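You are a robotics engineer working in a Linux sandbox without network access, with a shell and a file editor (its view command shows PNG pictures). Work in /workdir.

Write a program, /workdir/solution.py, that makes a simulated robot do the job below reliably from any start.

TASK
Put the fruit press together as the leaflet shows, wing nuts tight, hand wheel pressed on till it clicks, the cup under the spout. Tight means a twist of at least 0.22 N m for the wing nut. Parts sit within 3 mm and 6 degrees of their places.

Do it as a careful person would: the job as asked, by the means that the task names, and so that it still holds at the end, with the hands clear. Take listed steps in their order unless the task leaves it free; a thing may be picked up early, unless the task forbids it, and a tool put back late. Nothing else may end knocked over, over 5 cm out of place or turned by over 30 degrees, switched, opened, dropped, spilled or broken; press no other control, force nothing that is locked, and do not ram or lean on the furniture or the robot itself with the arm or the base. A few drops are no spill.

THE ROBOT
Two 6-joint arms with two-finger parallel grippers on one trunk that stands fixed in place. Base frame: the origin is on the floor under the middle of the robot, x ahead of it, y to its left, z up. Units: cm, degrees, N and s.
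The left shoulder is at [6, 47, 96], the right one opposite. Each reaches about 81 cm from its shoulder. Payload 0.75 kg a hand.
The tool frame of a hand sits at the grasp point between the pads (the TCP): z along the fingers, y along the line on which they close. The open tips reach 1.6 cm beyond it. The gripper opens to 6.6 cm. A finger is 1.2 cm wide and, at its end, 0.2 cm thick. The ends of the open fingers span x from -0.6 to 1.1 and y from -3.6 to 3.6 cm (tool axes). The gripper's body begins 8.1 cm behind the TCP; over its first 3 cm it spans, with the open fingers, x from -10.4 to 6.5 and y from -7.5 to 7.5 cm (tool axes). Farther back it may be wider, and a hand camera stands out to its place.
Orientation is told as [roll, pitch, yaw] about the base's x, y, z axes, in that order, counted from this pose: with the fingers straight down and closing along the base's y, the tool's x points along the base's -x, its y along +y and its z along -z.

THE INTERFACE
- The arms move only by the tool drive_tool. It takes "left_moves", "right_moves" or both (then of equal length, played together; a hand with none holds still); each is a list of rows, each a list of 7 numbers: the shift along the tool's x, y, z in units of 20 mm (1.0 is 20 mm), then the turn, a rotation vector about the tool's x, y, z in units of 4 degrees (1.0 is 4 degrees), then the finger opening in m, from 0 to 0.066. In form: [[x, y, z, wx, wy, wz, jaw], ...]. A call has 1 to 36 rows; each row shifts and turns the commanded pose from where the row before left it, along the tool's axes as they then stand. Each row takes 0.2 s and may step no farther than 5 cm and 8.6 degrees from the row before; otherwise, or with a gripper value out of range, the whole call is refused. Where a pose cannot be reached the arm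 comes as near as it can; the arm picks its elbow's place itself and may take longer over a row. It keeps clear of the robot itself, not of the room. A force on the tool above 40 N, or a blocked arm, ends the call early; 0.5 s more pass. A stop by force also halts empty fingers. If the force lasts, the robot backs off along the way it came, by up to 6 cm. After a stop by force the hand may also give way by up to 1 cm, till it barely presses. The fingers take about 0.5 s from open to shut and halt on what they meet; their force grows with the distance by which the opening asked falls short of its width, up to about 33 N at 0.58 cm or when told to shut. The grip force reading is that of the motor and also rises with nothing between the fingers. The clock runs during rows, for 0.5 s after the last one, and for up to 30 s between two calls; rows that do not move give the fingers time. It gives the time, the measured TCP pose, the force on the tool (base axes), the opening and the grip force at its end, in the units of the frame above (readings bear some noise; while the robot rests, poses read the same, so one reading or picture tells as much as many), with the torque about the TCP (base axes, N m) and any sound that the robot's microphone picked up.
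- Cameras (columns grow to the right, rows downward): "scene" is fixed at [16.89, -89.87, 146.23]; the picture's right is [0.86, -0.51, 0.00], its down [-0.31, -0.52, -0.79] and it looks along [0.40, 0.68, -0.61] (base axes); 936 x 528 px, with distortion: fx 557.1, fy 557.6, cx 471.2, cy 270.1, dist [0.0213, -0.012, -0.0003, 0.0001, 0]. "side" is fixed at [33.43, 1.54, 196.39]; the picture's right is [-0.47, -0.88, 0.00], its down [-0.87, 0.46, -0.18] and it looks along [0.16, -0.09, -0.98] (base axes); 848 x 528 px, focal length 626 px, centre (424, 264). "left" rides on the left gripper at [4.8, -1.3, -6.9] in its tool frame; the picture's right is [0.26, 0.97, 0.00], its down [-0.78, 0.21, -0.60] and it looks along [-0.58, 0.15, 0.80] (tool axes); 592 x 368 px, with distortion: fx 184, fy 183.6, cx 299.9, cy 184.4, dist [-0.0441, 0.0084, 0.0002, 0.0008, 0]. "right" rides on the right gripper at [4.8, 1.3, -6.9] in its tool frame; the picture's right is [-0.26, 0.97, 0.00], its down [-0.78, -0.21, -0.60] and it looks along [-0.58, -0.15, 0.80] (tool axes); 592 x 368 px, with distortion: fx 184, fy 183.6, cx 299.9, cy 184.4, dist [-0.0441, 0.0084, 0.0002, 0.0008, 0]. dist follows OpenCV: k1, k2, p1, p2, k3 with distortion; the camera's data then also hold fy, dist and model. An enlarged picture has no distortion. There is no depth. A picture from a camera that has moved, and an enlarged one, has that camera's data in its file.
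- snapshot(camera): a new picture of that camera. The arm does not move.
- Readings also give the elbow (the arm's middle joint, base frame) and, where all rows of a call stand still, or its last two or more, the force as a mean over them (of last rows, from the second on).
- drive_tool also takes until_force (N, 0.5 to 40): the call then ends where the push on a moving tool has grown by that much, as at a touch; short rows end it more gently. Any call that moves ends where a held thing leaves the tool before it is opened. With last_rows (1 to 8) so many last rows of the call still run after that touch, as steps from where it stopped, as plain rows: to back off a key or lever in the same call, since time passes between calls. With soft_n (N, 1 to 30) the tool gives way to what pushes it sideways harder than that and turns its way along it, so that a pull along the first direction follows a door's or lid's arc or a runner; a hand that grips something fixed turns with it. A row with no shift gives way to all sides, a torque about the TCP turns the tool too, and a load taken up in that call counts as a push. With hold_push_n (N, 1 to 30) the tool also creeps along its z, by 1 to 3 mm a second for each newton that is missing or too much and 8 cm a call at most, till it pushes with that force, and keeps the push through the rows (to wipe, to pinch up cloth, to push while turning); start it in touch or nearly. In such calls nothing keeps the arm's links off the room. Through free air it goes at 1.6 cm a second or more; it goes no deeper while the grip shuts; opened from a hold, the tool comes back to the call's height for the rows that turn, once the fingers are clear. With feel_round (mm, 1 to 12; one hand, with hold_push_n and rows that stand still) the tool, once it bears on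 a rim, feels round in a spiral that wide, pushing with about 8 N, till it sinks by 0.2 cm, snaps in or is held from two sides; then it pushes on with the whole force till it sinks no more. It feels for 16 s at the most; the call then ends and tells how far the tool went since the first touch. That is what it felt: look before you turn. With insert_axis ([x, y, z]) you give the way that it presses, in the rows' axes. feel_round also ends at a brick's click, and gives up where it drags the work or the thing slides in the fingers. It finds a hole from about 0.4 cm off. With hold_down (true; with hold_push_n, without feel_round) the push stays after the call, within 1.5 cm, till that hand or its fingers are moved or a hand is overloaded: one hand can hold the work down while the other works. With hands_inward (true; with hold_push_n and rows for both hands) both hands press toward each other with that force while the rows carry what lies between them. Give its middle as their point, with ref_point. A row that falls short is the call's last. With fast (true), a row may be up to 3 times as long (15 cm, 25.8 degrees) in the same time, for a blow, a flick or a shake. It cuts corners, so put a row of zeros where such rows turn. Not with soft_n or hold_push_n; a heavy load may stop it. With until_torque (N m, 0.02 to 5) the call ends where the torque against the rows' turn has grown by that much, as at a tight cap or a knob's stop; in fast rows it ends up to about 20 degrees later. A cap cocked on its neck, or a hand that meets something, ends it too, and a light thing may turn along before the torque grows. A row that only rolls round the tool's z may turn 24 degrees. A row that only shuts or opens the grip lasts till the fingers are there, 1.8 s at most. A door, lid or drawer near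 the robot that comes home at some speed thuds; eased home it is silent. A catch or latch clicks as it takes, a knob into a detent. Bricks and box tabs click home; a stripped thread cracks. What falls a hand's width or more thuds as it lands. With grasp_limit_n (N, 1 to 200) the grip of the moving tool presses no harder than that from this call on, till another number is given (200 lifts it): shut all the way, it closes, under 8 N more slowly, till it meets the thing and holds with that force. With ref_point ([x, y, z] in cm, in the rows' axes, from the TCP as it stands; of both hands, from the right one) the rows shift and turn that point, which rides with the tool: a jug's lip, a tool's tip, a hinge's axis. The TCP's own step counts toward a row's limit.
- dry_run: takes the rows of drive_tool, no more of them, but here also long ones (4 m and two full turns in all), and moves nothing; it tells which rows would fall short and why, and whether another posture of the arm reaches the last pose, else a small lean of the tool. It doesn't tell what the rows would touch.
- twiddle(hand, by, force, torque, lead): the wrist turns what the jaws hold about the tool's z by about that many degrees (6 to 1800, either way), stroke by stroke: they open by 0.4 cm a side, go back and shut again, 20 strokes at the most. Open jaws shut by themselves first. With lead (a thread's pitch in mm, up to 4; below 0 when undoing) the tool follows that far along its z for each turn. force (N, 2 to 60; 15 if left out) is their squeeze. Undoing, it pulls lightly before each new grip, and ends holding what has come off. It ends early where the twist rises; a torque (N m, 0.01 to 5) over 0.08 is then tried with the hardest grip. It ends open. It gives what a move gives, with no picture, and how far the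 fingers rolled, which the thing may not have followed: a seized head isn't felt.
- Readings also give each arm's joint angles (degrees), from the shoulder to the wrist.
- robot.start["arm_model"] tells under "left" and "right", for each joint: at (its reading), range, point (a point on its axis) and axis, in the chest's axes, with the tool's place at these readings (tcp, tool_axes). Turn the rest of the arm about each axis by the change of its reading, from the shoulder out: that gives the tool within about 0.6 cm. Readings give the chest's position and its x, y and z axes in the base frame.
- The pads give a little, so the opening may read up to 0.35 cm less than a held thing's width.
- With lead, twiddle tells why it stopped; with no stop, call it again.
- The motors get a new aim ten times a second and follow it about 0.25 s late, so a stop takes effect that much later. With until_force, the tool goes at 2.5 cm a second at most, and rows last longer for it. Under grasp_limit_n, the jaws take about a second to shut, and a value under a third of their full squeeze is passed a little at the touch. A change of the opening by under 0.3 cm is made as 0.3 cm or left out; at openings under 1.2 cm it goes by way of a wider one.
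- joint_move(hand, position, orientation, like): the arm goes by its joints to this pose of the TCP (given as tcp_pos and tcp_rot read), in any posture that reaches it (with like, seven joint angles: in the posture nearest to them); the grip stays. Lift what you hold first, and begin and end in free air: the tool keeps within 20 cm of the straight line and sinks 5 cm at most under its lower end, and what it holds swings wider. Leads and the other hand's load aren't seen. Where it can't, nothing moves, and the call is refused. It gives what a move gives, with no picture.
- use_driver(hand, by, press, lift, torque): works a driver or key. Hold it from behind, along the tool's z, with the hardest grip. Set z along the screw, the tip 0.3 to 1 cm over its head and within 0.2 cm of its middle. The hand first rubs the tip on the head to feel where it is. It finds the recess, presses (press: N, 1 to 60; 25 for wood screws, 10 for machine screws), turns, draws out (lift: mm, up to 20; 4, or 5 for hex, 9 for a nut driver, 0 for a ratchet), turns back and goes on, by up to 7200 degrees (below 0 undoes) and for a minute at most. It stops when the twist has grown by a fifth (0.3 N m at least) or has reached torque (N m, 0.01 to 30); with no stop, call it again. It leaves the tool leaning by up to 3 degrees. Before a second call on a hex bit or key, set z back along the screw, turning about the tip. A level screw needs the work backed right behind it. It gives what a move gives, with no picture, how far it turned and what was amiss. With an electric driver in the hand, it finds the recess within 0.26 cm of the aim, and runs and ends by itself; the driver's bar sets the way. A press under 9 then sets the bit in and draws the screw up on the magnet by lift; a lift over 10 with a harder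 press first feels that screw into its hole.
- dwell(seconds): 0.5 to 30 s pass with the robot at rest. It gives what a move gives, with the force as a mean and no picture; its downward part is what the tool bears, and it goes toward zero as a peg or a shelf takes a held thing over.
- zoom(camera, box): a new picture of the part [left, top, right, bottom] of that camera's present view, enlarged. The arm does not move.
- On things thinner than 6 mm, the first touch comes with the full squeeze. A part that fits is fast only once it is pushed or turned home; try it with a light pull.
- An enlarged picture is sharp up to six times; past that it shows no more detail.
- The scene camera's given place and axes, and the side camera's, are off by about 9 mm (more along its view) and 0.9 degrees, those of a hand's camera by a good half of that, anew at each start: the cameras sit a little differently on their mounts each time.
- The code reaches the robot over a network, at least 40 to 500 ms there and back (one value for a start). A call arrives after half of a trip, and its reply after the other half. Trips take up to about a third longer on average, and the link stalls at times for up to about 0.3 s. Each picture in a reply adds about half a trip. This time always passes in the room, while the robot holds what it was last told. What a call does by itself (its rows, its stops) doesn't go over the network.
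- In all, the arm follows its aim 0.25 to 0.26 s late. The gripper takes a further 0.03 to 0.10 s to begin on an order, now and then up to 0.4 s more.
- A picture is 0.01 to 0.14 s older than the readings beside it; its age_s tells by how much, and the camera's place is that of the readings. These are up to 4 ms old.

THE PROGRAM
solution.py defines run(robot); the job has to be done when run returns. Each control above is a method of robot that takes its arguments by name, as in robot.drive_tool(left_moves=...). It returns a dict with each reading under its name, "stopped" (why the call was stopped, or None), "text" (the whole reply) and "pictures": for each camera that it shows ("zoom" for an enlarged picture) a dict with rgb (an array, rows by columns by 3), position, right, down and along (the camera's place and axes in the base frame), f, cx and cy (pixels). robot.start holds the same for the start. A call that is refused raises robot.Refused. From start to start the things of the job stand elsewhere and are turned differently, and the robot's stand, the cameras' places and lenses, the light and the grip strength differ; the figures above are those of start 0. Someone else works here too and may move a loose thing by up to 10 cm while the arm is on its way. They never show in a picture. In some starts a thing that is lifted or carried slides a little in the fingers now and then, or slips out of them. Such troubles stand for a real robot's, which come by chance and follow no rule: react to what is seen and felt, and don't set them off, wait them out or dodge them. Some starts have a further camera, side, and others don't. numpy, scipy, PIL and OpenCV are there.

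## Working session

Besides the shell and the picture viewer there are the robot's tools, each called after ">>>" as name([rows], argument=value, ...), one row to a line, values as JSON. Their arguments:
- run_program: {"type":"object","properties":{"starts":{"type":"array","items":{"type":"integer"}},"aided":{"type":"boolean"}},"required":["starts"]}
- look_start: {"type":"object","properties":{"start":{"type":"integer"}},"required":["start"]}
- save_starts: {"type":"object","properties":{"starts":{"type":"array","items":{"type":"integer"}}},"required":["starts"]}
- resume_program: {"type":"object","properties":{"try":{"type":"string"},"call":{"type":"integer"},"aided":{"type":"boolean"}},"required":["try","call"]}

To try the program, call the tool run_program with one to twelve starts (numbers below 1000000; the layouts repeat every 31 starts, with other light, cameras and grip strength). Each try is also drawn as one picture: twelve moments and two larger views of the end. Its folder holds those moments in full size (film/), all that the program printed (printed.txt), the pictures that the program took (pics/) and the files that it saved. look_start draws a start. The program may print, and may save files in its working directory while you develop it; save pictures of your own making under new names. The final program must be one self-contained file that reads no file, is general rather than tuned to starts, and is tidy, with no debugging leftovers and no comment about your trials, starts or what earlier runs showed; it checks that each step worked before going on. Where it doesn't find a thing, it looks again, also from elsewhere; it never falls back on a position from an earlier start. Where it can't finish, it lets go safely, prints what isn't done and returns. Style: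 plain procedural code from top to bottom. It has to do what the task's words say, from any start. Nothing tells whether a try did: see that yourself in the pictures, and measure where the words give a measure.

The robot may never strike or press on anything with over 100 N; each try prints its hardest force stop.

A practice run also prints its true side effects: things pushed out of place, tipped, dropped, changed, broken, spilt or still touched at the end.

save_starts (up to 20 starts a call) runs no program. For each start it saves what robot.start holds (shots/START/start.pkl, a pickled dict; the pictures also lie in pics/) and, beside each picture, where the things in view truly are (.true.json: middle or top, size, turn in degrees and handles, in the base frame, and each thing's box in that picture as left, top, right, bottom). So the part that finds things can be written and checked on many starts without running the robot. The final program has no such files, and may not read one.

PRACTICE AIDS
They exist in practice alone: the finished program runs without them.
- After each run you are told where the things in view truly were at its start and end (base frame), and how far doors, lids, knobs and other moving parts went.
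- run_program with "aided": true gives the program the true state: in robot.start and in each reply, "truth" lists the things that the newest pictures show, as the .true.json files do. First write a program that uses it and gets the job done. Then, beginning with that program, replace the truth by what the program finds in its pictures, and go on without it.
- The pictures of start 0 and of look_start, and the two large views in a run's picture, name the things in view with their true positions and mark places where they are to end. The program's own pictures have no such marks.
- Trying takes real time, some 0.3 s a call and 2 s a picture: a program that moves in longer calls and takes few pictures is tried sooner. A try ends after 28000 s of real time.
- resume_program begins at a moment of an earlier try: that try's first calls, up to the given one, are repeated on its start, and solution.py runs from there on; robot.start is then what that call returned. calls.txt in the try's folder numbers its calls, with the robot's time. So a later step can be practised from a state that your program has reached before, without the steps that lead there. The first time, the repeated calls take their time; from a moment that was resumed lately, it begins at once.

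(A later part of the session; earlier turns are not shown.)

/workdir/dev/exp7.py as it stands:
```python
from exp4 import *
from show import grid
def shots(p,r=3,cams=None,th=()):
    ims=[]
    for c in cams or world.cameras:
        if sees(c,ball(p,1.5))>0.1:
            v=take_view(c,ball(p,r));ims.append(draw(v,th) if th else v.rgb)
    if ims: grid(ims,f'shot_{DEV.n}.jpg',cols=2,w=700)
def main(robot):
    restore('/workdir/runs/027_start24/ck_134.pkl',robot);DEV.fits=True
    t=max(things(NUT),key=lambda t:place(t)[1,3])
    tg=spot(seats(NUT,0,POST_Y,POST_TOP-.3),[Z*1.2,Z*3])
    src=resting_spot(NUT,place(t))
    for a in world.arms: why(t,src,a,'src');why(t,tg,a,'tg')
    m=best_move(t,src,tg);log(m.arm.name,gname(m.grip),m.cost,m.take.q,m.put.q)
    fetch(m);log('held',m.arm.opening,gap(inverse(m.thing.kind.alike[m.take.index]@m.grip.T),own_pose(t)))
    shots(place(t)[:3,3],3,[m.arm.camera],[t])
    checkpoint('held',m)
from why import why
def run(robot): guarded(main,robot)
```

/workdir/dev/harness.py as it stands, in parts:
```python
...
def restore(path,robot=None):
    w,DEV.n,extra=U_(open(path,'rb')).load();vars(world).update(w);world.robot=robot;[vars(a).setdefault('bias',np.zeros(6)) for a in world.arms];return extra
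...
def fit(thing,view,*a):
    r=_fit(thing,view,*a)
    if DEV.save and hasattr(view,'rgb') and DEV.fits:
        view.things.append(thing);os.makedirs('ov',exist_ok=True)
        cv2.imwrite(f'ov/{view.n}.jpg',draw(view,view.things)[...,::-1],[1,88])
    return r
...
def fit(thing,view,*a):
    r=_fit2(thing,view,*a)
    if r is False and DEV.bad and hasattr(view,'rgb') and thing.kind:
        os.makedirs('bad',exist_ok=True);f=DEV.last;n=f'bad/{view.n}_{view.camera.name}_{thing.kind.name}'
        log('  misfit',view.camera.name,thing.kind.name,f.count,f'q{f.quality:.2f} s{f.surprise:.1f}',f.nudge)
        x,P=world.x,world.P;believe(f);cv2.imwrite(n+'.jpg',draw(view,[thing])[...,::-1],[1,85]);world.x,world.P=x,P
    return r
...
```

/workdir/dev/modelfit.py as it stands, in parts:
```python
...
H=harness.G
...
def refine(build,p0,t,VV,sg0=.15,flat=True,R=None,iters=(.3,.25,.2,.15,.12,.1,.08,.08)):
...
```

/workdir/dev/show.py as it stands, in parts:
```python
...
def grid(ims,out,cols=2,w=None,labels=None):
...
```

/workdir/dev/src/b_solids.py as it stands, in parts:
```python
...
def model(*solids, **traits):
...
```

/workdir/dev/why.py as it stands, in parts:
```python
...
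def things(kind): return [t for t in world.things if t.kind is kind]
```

View /tmp/a.png

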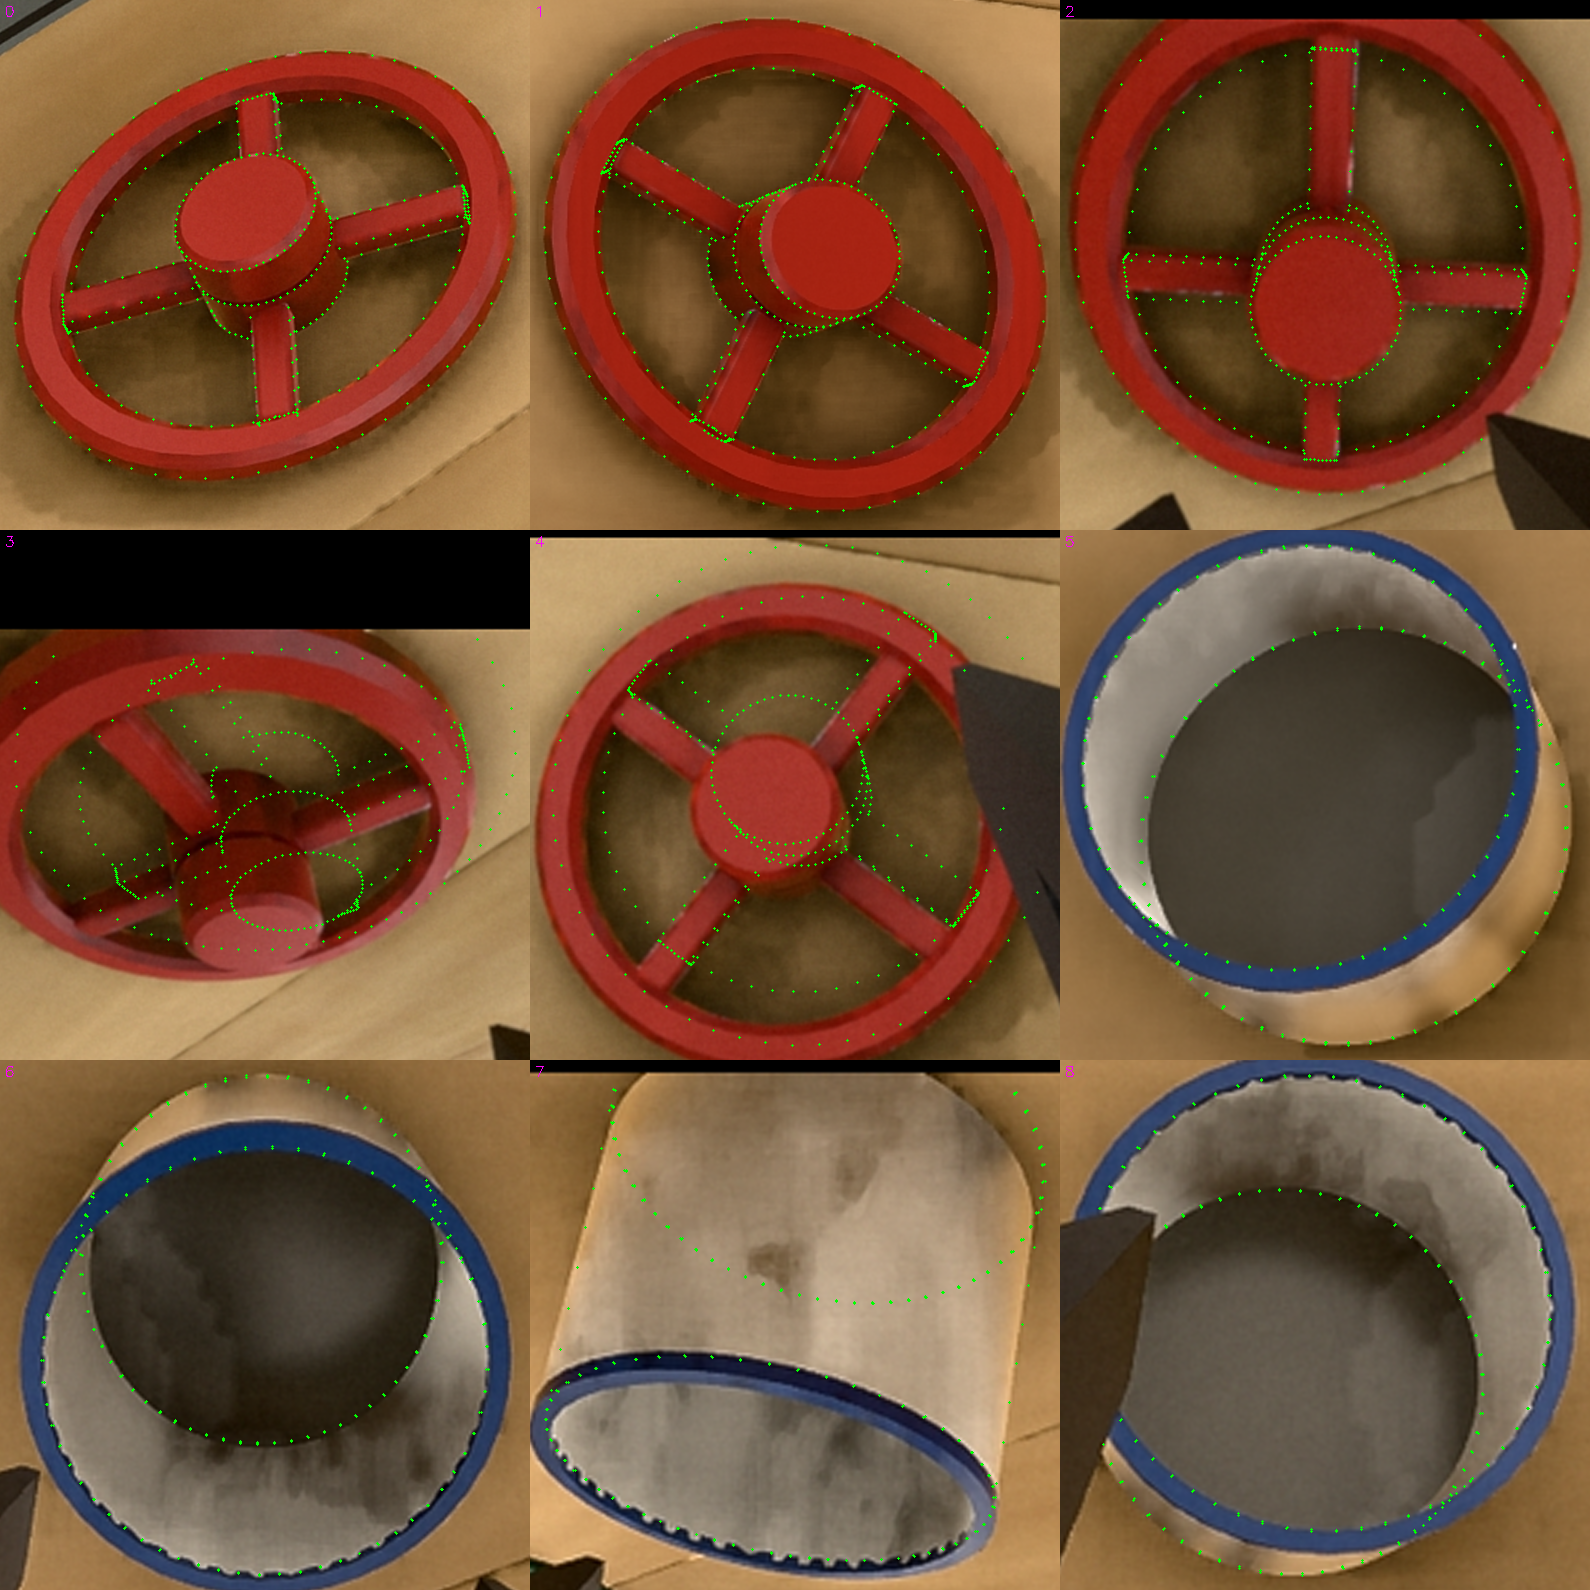

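```bash
cd /workdir/dev; cat > t_mf.py <<'E'
from modelfit import *
out=restore('/workdir/runs/037_start24/views.pkl');DEV.log=sys.stdout;DEV.fits=True;DEV.save=False;DEV.bad=False
def wheel(p,H):
    R,a,zc,r,h,w,s0,s1,g=p
    return [H['drum'](R+.6*a,zc-.6*a,zc+.6*a,bore=R-.6*a,marked=False),H['circle'](R,zc,flank=a),H['circle'](R,zc,flank=-a),H['drum'](r,0,h),H['circle'](r,g)]+[H['box'](1.2,3.9,-w,w,s0,s1,at(yaw=90*k)) for k in range(4)]
def cup(p,H):
    r,h,b,r0,fl,lip=p
    return [H['drum'](r0,0,lip,bore=b),H['drum'](r,lip,h,bore=b),H['drum'](2.5,0,fl,marked=False),H['circle'](b,fl)]
pw=[4.13,0.47,0.85,1.28,2.7,0.35,0.65,1.05,1.35];pc=[2.75,3.9,2.45,2.6,.2,3.65]
W,C=things(WHEEL)[0],things(CUP)[0]
for t,b,p,k in((W,wheel,pw,'wheel'),(C,cup,pc,'cup')):
    t.kind=model(*b(p,H),name=k)
    for v in out[k]: fit(t,v,.3)
for a in world.arms: print(world.x[a.error],world.x[a.slack],np.sqrt(np.diag(world.P)[a.error]))
for v in out['wheel'][2:]: print(v.stance['right'][0])
A=refine(wheel,pw,W,out['wheel'],iters=(.2,.15,.12,.1,.08,.08));B=refine(cup,pc,C,out['cup'],.08,iters=(.1,.08,.08,.06))
grid(A+B[1:],'/tmp/a.png',cols=3,w=420)
E
python3 t_mf.py
```

```text
[183]   fit scene f3507 wheel 350 q0.83 s1.9 [-0.02 -0.04  0.05 -0.02  0.03  0.01]
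[183]   fit side f4108 wheel 350 q0.79 s0.9 [ 0.   -0.02  0.03 -0.03 -0.01  0.01]
[183]   fit right f363 wheel 350 q0.66 s3.7 [-0.47  0.08  0.16  0.12  0.41 -0.35]
[183]   fit right f305 wheel 350 q0.66 s5.3 [-0.23 -0.64  0.44 -1.05 -0.22 -0.2 ]
[183]   fit right f573 wheel 350 q0.70 s3.6 [ 0.17 -0.09  0.13 -0.08 -0.46  0.08]
[183]   fit scene f3504 cup 284 q0.61 s0.3 [ 0.    0.01 -0.    0.01 -0.   -1.41]
[183]   fit side f4108 cup 350 q0.40 s0.6 [ 0.01 -0.01 -0.    0.02  0.01  0.67]
[183]   fit left f419 cup 350 q0.60 s1.8 [ 0.   -0.11 -0.09 -0.18  0.04  0.14]
[183]   fit left f364 cup 332 q0.44 s1.9 [-0.17 -0.07  0.08 -0.19  0.05 -1.15]
[183]   fit left f570 cup 306 q0.60 s5.2 [ 0.23 -0.03  0.14 -0.08 -0.31  1.52]
[-0.15 -0.42 -0.21 -0.22 -0.36 -2.36] [ 0.02  0.06 -0.07 -0.14 -0.03  0.04] [0.14 0.08 0.08 0.15 0.14 0.2 ]
[-0.7  -0.13  0.06  1.33 -2.49  3.01] [ 0.08 -0.06 -0.02  0.01  0.23 -0.03] [0.14 0.07 0.07 0.12 0.11 0.18]
[ -6.59   6.37 132.71   0.09  41.02   2.62]
[ 21.82   6.97 160.96  63.11 -37.81 -11.89]
[-43.03 -13.89 158.18  74.51  43.41  53.62]
[4.15, 0.46, 0.79, 1.3, 2.43, 0.34, 0.61, 1.0, 1.36] [ 0.02 -0.01  0.    0.02 -0.31  0.07] [ 0.01 -0.01 -0.06  0.    0.02 -0.02  0.    0.01 -0.01 -0.02  0.02 -0.05 -0.   -0.03 -0.01]
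[2.74, 3.88, 2.51, 2.6, -0.12, 3.74] [ 0.01 -0.    0.    0.02 -0.13  1.51] [-0.04  0.07  0.01  0.03 -0.01  0.04  0.01 -0.02 -0.05 -0.01 -0.02  0.01  0.01 -0.02 -0.05]
```

View /tmp/a.png

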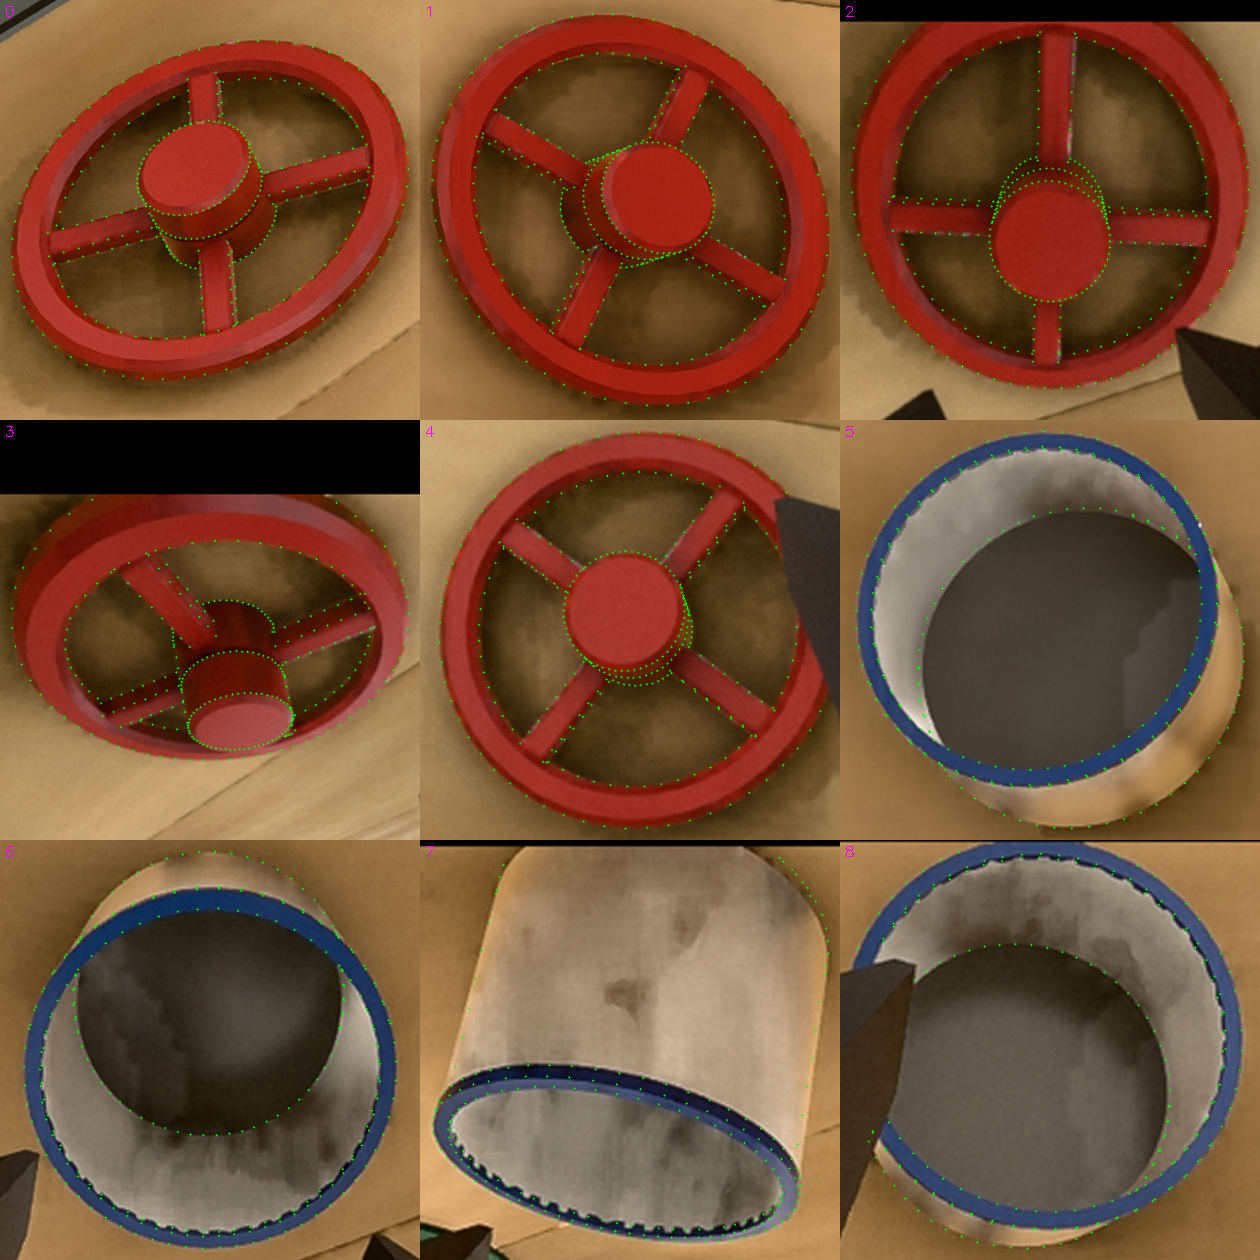

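```bash
cd /workdir; ls; ls dev dev/src; wc -l dev/src/*.py
```

```text
dev
mont.py
ortho.py
pics
runs
shots
solution.py
start0
stats.py
dev:
__pycache__
b_patch.py
b_solids_old.py
cam.py
cols.py
cover.py
dbg.py
exp1.py
exp10.py
exp11.py
exp12.py
exp13.py
exp14.py
exp15.py
exp16.py
exp2.py
exp3.py
exp4.py
exp5.py
exp6.py
exp7.py
exp8.py
exp9.py
exp_util.py
fitfing.py
harness.py
kin.py
lay_a.pkl
lay_b.pkl
layouts.py
load.py
m2.pkl
m3.pkl
meas1.py
meas2.py
meas3.py
meas4.py
meas5.py
modelfit.py
models0.py
sh.py
show.py
src
t_mf.py
t_nut.py
t_nutfit.py
t_plan.py
t_pock.py
t_search.py
tri.py
vis0.py
why.py

dev/src:
a_math.py
b_solids.py
c_kinematics.py
d_parts.py
e_state.py
f_vision.py
g_search.py
h_plan.py
i_motion.py
j_look.py
k_handle.py
   81 dev/src/a_math.py
  160 dev/src/b_solids.py
   62 dev/src/c_kinematics.py
  104 dev/src/d_parts.py
  113 dev/src/e_state.py
  151 dev/src/f_vision.py
   96 dev/src/g_search.py
  254 dev/src/h_plan.py
  150 dev/src/i_motion.py
  169 dev/src/j_look.py
   71 dev/src/k_handle.py
 1411 total
```

```bash
cd /workdir/dev/src; cat a_math.py b_solids.py c_kinematics.py
```

```text
from functools import lru_cache
from types import SimpleNamespace as Record

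import cv2
import numpy as np
from scipy.spatial.transform import Rotation

cv2.setNumThreads(1)

# ---------------------------------------------------------------- poses (cm, degrees)

X, Y, Z = np.eye(3)


def rot(vector):
    return cv2.Rodrigues(np.radians(np.asarray(vector, float)))[0]


def rotvec(R):
    return np.degrees(Rotation.from_matrix(R).as_rotvec())


def turns(axis, degrees):
    """Rotation matrices about a base axis (0, 1 or 2), for any array of angles."""
    c, s = np.cos(np.radians(degrees)), np.sin(np.radians(degrees))
    R = np.zeros(np.shape(degrees) + (3, 3))
    i, j = (axis + 1) % 3, (axis + 2) % 3
    R[..., axis, axis], R[..., i, i], R[..., j, j], R[..., i, j], R[..., j, i] = 1, c, c, -s, s
    return R


def pose(R=np.eye(3), p=np.zeros(3)):
    T = np.zeros(max(R.shape[:-2], np.shape(p)[:-1], key=len) + (4, 4))
    T[..., :3, :3], T[..., :3, 3], T[..., 3, 3] = R, p, 1
    return T


def at(x=0.0, y=0.0, z=0.0, yaw=0.0):
    return pose(turns(2, yaw), (x, y, z))


def inverse(T):
    return np.linalg.inv(T)


def apply(T, points):
    return np.asarray(points) @ T[:3, :3].T + T[:3, 3]


def shifted(T, shift):
    return pose(T[..., :3, :3], T[..., :3, 3] + shift)


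def nudged(T, step):
    """T shifted by step[:3] and turned about its own origin by step[3:], both in world axes."""
    return pose(rot(step[3:]) @ T[:3, :3], T[:3, 3] + step[:3])


def gap(A, B):
    """The step that nudges pose A onto pose B."""
    return np.r_[B[:3, 3] - A[:3, 3], rotvec(B[:3, :3] @ A[:3, :3].T)]


def norm(v):
    return np.sqrt(np.einsum('...i,...i', v, v))


def unit(v):
    return v / np.maximum(norm(v), 1e-9)[..., None]


def heading(v):
    return np.degrees(np.arctan2(v[1], v[0]))


def wrap(angle, period=360.0):
    return (angle + period / 2) % period - period / 2


def lean(T):
    return np.degrees(np.arccos(np.clip(T[2, 2], -1, 1)))


# ---------------------------------------------------------------- solid models
# A model is a set of convex solids and upright drums. Its marks are what a camera can see of it: rows
# of point, direction and flank. A mark with a flank lies that far beside a drum's axis, on its outline.

def spaced(a, b, step):
    n = int(np.clip(round(norm(b - a) / step), 2, 25 / step))
    return a + np.outer((np.arange(n) + 0.5) / n, b - a)


def line(a, b, flanks=(0.0, 0.0)):
    a, b = np.array(a, float), np.array(b, float)
    points = spaced(a, b, 0.2)
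    return Record(marks=np.c_[points, np.tile(unit(b - a), (len(points), 1)), np.linspace(*flanks, len(points))])


def circle(r, z, x=0.0, y=0.0, flank=0.0):
    a = np.linspace(0, 2 * np.pi, int(10 * np.pi * r), endpoint=False)
    return Record(marks=np.c_[x + r * np.cos(a), y + r * np.sin(a), z + 0 * a, -np.sin(a), np.cos(a), 0 * a, flank + 0 * a])


def loft(low, high, marked=True):
    """The convex solid between two matching polygons of up to six corners."""
    low, high = np.array(low, float), np.array(high, float)
    corners = np.vstack([low, high])
    ahead_low, ahead_high = np.roll(low, -1, 0), np.roll(high, -1, 0)
    ends = [np.cross(face[1] - face[0], face[2] - face[1]) for face in (low, high)]
    normals = unit(np.vstack([ends, np.cross(ahead_high - low, high - ahead_low)]))
    normals *= np.sign(np.sum(normals * (np.vstack([low[0], high[0], low]) - corners.mean(0)), 1))[:, None]
    edges = list(zip(np.vstack([low, high, low]), np.vstack([ahead_low, ahead_high, high])))
    return Record(planes=np.resize(np.c_[normals, (normals @ corners.T).max(1)], (8, 4)), corners=corners,
                  skin=np.vstack([corners] + [spaced(a, b, 0.7) for a, b in edges]),
                  marks=np.vstack([line(a, b).marks for a, b in edges]) if marked else np.zeros((0, 7)))


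def prism(outline, z0, z1, place=np.eye(4), marked=True):
    return loft(*[apply(place, [(x, y, z) for x, y in outline]) for z in (z0, z1)], marked)


def box(x0, x1, y0, y1, z0, z1, place=np.eye(4), marked=True):
    return prism([(x0, y0), (x1, y0), (x1, y1), (x0, y1)], z0, z1, place, marked)


def drum(r, z0, z1, x=0.0, y=0.0, bore=0.0, r_top=None, marked=True):
    """An upright cylinder, cone or tube."""
    r_top = r_top or r
    edges = [circle(r, z0, x, y), circle(r_top, z1, x, y)] + [circle(bore, z, x, y) for z in (z0, z1)]
    if z1 - z0 > 0.45:
        edges += [line((x, y, z0), (x, y, z1), (side * r, side * r_top)) for side in (1, -1)]
    rings = [circle(max(r, r_top), z, x, y) for z in np.linspace(z0, z1, 2 + int((z1 - z0) / max(r, 0.7)))]
    return Record(drum=[x, y, z0, z1, r, r_top, bore], skin=np.vstack([c.marks[::2, :3] for c in rings]),
                  marks=np.vstack([e.marks for e in edges]) if marked else np.zeros((0, 7)))


def model(*solids, **traits):
    convex = [s for s in solids if hasattr(s, 'planes')]
    m = Record(planes=np.array([s.planes for s in convex]).reshape(-1, 8, 4),
               middles=np.array([s.corners.mean(0) for s in convex]).reshape(-1, 3),
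               radii=np.array([norm(s.corners - s.corners.mean(0)).max() for s in convex]),
               drums=np.array([s.drum for s in solids if hasattr(s, 'drum')]).reshape(-1, 7),
               skin=np.vstack([s.skin for s in solids if hasattr(s, 'skin')]), **traits)
    marks = np.vstack([s.marks for s in solids])
    marks = marks[(distance(m, marks[:, :3]) > -0.03) | (marks[:, 6] != 0)]
    m.marks = marks[np.random.default_rng(0).permutation(len(marks))]
    m.low, m.high = m.skin.min(0), m.skin.max(0)
    m.middle = (m.low + m.high) / 2
    m.radius = norm(m.skin - m.middle).max()
    return m


def distance(m, points):
    """Signed distance from points (in the model's frame) to the model."""
    d = np.full(len(points), np.inf)
    if len(m.planes):
        d = (m.planes[:, :, :3] @ points.T - m.planes[:, :, 3:]).max(1).min(0)
    if len(m.drums):
        x, y, z0, z1, r0, r1, bore = m.drums.T[:, :, None]
        r = np.hypot(points[:, 0] - x, points[:, 1] - y)
        side = np.maximum(r - np.maximum(r0, r1), np.where(bore > 0, bore - r, -np.inf))
        end = np.maximum(z0 - points[:, 2], points[:, 2] - z1)
        both = np.hypot(np.maximum(side, 0), np.maximum(end, 0)) + np.minimum(np.maximum(side, end), 0)
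        d = np.minimum(d, both.min(0))
    return d


def scenery(shapes):
    """A list of (model, pose), made ready for many tests of clearance."""
    return Record(shapes=shapes, into=inverse(np.array([T for _, T in shapes])),
                  middles=np.array([m.middle for m, _ in shapes]), halves=np.array([m.high - m.middle for m, _ in shapes]))


def clearance(shapes, others, enough):
    """The least distance from a list of (model, pose) to a scenery, counted up to enough."""
    least = enough
    for a, A in shapes:
        T = others.into @ A
        R, half = T[:, :3, :3], a.high - a.middle
        offset = R @ a.middle + T[:, :3, 3] - others.middles
        apart = np.maximum(np.abs(offset) - np.abs(R) @ half - others.halves,
                           np.abs(offset[:, None] @ R)[:, 0] - (others.halves[:, None] @ np.abs(R))[:, 0] - half).max(1)
        for k in np.nonzero(apart < least)[0]:
            b = others.shapes[k][0]
            for m, points in ((b, apply(T[k], a.skin)), (a, apply(inverse(T[k]), b.skin))):
                inside = np.abs(points - m.middle) < m.high - m.middle + max(least, 0)
                points = points[inside[:, 0] & inside[:, 1] & inside[:, 2]]
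                if len(points):
                    least = min(least, distance(m, points).min())
            if least < 0:
                return least
    return least


def blocks(m, eye, points):
    """Which lines of sight from eye to points (in the model's frame) the model cuts."""
    length = norm(points - eye)
    rays = (points - eye) / length[:, None]
    hidden = np.zeros(len(points), bool)
    if len(m.planes):
        to = m.middles - eye
        i, j = np.nonzero(np.sum(to ** 2, 1) - (rays @ to.T) ** 2 < m.radii ** 2)
        slope = np.einsum('nkc,nc->nk', m.planes[j, :, :3], rays[i])
        t = (m.planes[:, :, 3] - m.planes[:, :, :3] @ eye)[j] / np.where(np.abs(slope) < 1e-9, 1e-9, slope)
        enter = np.maximum(np.where(slope <= -1e-9, t, -np.inf).max(1), 0)
        leave = np.minimum(np.where(slope > -1e-9, t, np.inf).min(1), length[i])
        hidden[i[leave - enter > 0.04]] = True
    if len(m.drums):
        x, y, z0, z1, r0, r1, bore = m.drums.T[:, :, None]
        flat = rays[:, 0] ** 2 + rays[:, 1] ** 2 + 1e-12
        nearest = ((x - eye[0]) * rays[:, 0] + (y - eye[1]) * rays[:, 1]) / flat
        miss = (x - eye[0]) ** 2 + (y - eye[1]) ** 2 - nearest ** 2 * flat
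        rise = np.where(np.abs(rays[:, 2]) < 1e-9, 1e-9, rays[:, 2])
        t0, t1 = (z0 - eye[2]) / rise, (z1 - eye[2]) / rise
        enter, leave = np.maximum(np.minimum(t0, t1), 0), np.minimum(np.maximum(t0, t1), length)
        inside = []
        for r in (np.minimum(r0, r1) - 0.01, bore):
            half = np.sqrt(np.maximum(r ** 2 - miss, 0) / flat)
            inside.append(np.maximum(np.minimum(leave, nearest + half) - np.maximum(enter, nearest - half), 0))
        hidden |= (inside[0] - inside[1] > 0.04).any(0)
    return hidden


def hidden_by(shapes, eye, points):
    hidden = np.zeros(len(points), bool)
    rays = unit(points - eye)
    for m, T in shapes:
        near = ~hidden & (norm(np.cross(apply(T, m.middle) - eye, rays)) < m.radius)
        if near.any():
            hidden[near] = blocks(m, apply(inverse(T), eye), apply(inverse(T), points[near]))
    return hidden


def seen_from(marks, eye):
    """Where the marks lie for an eye (or an array of eyes) in the model's frame."""
    points, along, flank = marks[:, :3], marks[:, 3:6], marks[:, 6:]
    back = eye[..., None, :] - points
    back = back - along * np.sum(back * along, -1, keepdims=True)
    near = np.minimum(np.abs(flank) / np.maximum(norm(back), 1e-6)[..., None], 1)
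    back = unit(back)
    return points + np.abs(flank) * near * back + flank * np.sqrt(1 - near ** 2) * np.cross(along, back)


# ---------------------------------------------------------------- arm kinematics

UPPER_ARM, FOREARM, HAND, BEND = 30.585, 29.98, 19.96, 11.25
LOWEST = np.array([-172.0, -100, 28.0, -170, -100, -170])
HIGHEST = np.array([172.0, 66, 170, 170, 121, 170])
FINGERS_DOWN = np.diag([-1.0, 1, -1])


def links(arm, q):
    """Poses of the upper arm (at the shoulder), the forearm (at the elbow) and the tool."""
    swing = turns(2, q[..., 0])
    upper = swing @ turns(1, q[..., 1] + BEND)
    elbow = arm.shoulder + upper[..., 2] * UPPER_ARM
    fore = swing @ turns(1, q[..., 1] + q[..., 2]) @ turns(2, q[..., 3])
    tool = fore @ turns(1, q[..., 4]) @ turns(2, q[..., 5])
    tcp = elbow + fore[..., 2] * FOREARM + tool[..., 2] * HAND
    return pose(upper, arm.shoulder), pose(fore, elbow), pose(tool, tcp)


def forward(arm, q):
    return links(arm, q)[2]


def backward(arm, T, near):
    """The joint angles for tool poses T, with the wrist bent the way that lies nearest to the angles near."""
    w = T[..., :3, 3] - T[..., :3, 2] * HAND - arm.shoulder
    d = np.maximum(norm(w), 1.0)
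    swing = np.degrees(np.arctan2(w[..., 1], w[..., 0]))
    drop = np.degrees(np.arccos(w[..., 2] / d))
    a = np.degrees(np.arccos(np.clip((UPPER_ARM ** 2 + d * d - FOREARM ** 2) / (2 * UPPER_ARM * d), -1, 1)))
    b = np.degrees(np.arccos(np.clip((FOREARM ** 2 + d * d - UPPER_ARM ** 2) / (2 * FOREARM * d), -1, 1)))
    W = np.swapaxes(turns(2, swing) @ turns(1, drop + b), -1, -2) @ T[..., :3, :3]
    both = [np.stack([swing, drop - a - BEND, a + b + BEND,
                      np.degrees(np.arctan2(s * W[..., 1, 2], s * W[..., 0, 2])),
                      s * np.degrees(np.arccos(np.clip(W[..., 2, 2], -1, 1))),
                      np.degrees(np.arctan2(s * W[..., 2, 1], -s * W[..., 2, 0]))], -1) for s in (1, -1)]
    return np.where((norm(both[0] - near) <= norm(both[1] - near))[..., None], *both)


def allowed(q):
    return np.all((q >= LOWEST) & (q <= HIGHEST), -1)


def jacobian(arm, q):
    """How the tool is nudged by one degree of each joint."""
    upper, fore, tool = links(arm, q)
    wrist = tool[:3, 3] - tool[:3, 2] * HAND
    axes = np.array([Z, upper[:3, 1], upper[:3, 1], fore[:3, 2], fore[:3, 1], tool[:3, 2]])
    pivots = np.array([arm.shoulder, arm.shoulder, fore[:3, 3], wrist, wrist, wrist])
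    return np.hstack([np.radians(np.cross(axes, tool[:3, 3] - pivots)), axes]).T


def read_joints(arm, reply):
    """The motors' angles; the tool's reading has more digits and sharpens them."""
    q = np.array(reply[arm.name + '_joint angles'])[[0, 1, 3, 4, 5, 6]] * arm.mirror
    roll, pitch, yaw = reply[arm.name + '_tcp_rot']
    T = pose(turns(2, yaw) @ turns(1, pitch) @ turns(0, roll) @ FINGERS_DOWN, reply[arm.name + '_tcp_pos'])
    weight = np.array([6, 6, 6, 1, 1, 1])
    J = jacobian(arm, q) * weight[:, None]
    return q + np.linalg.solve(J.T @ J + np.eye(6), J.T @ (weight * gap(forward(arm, q), T)))
```

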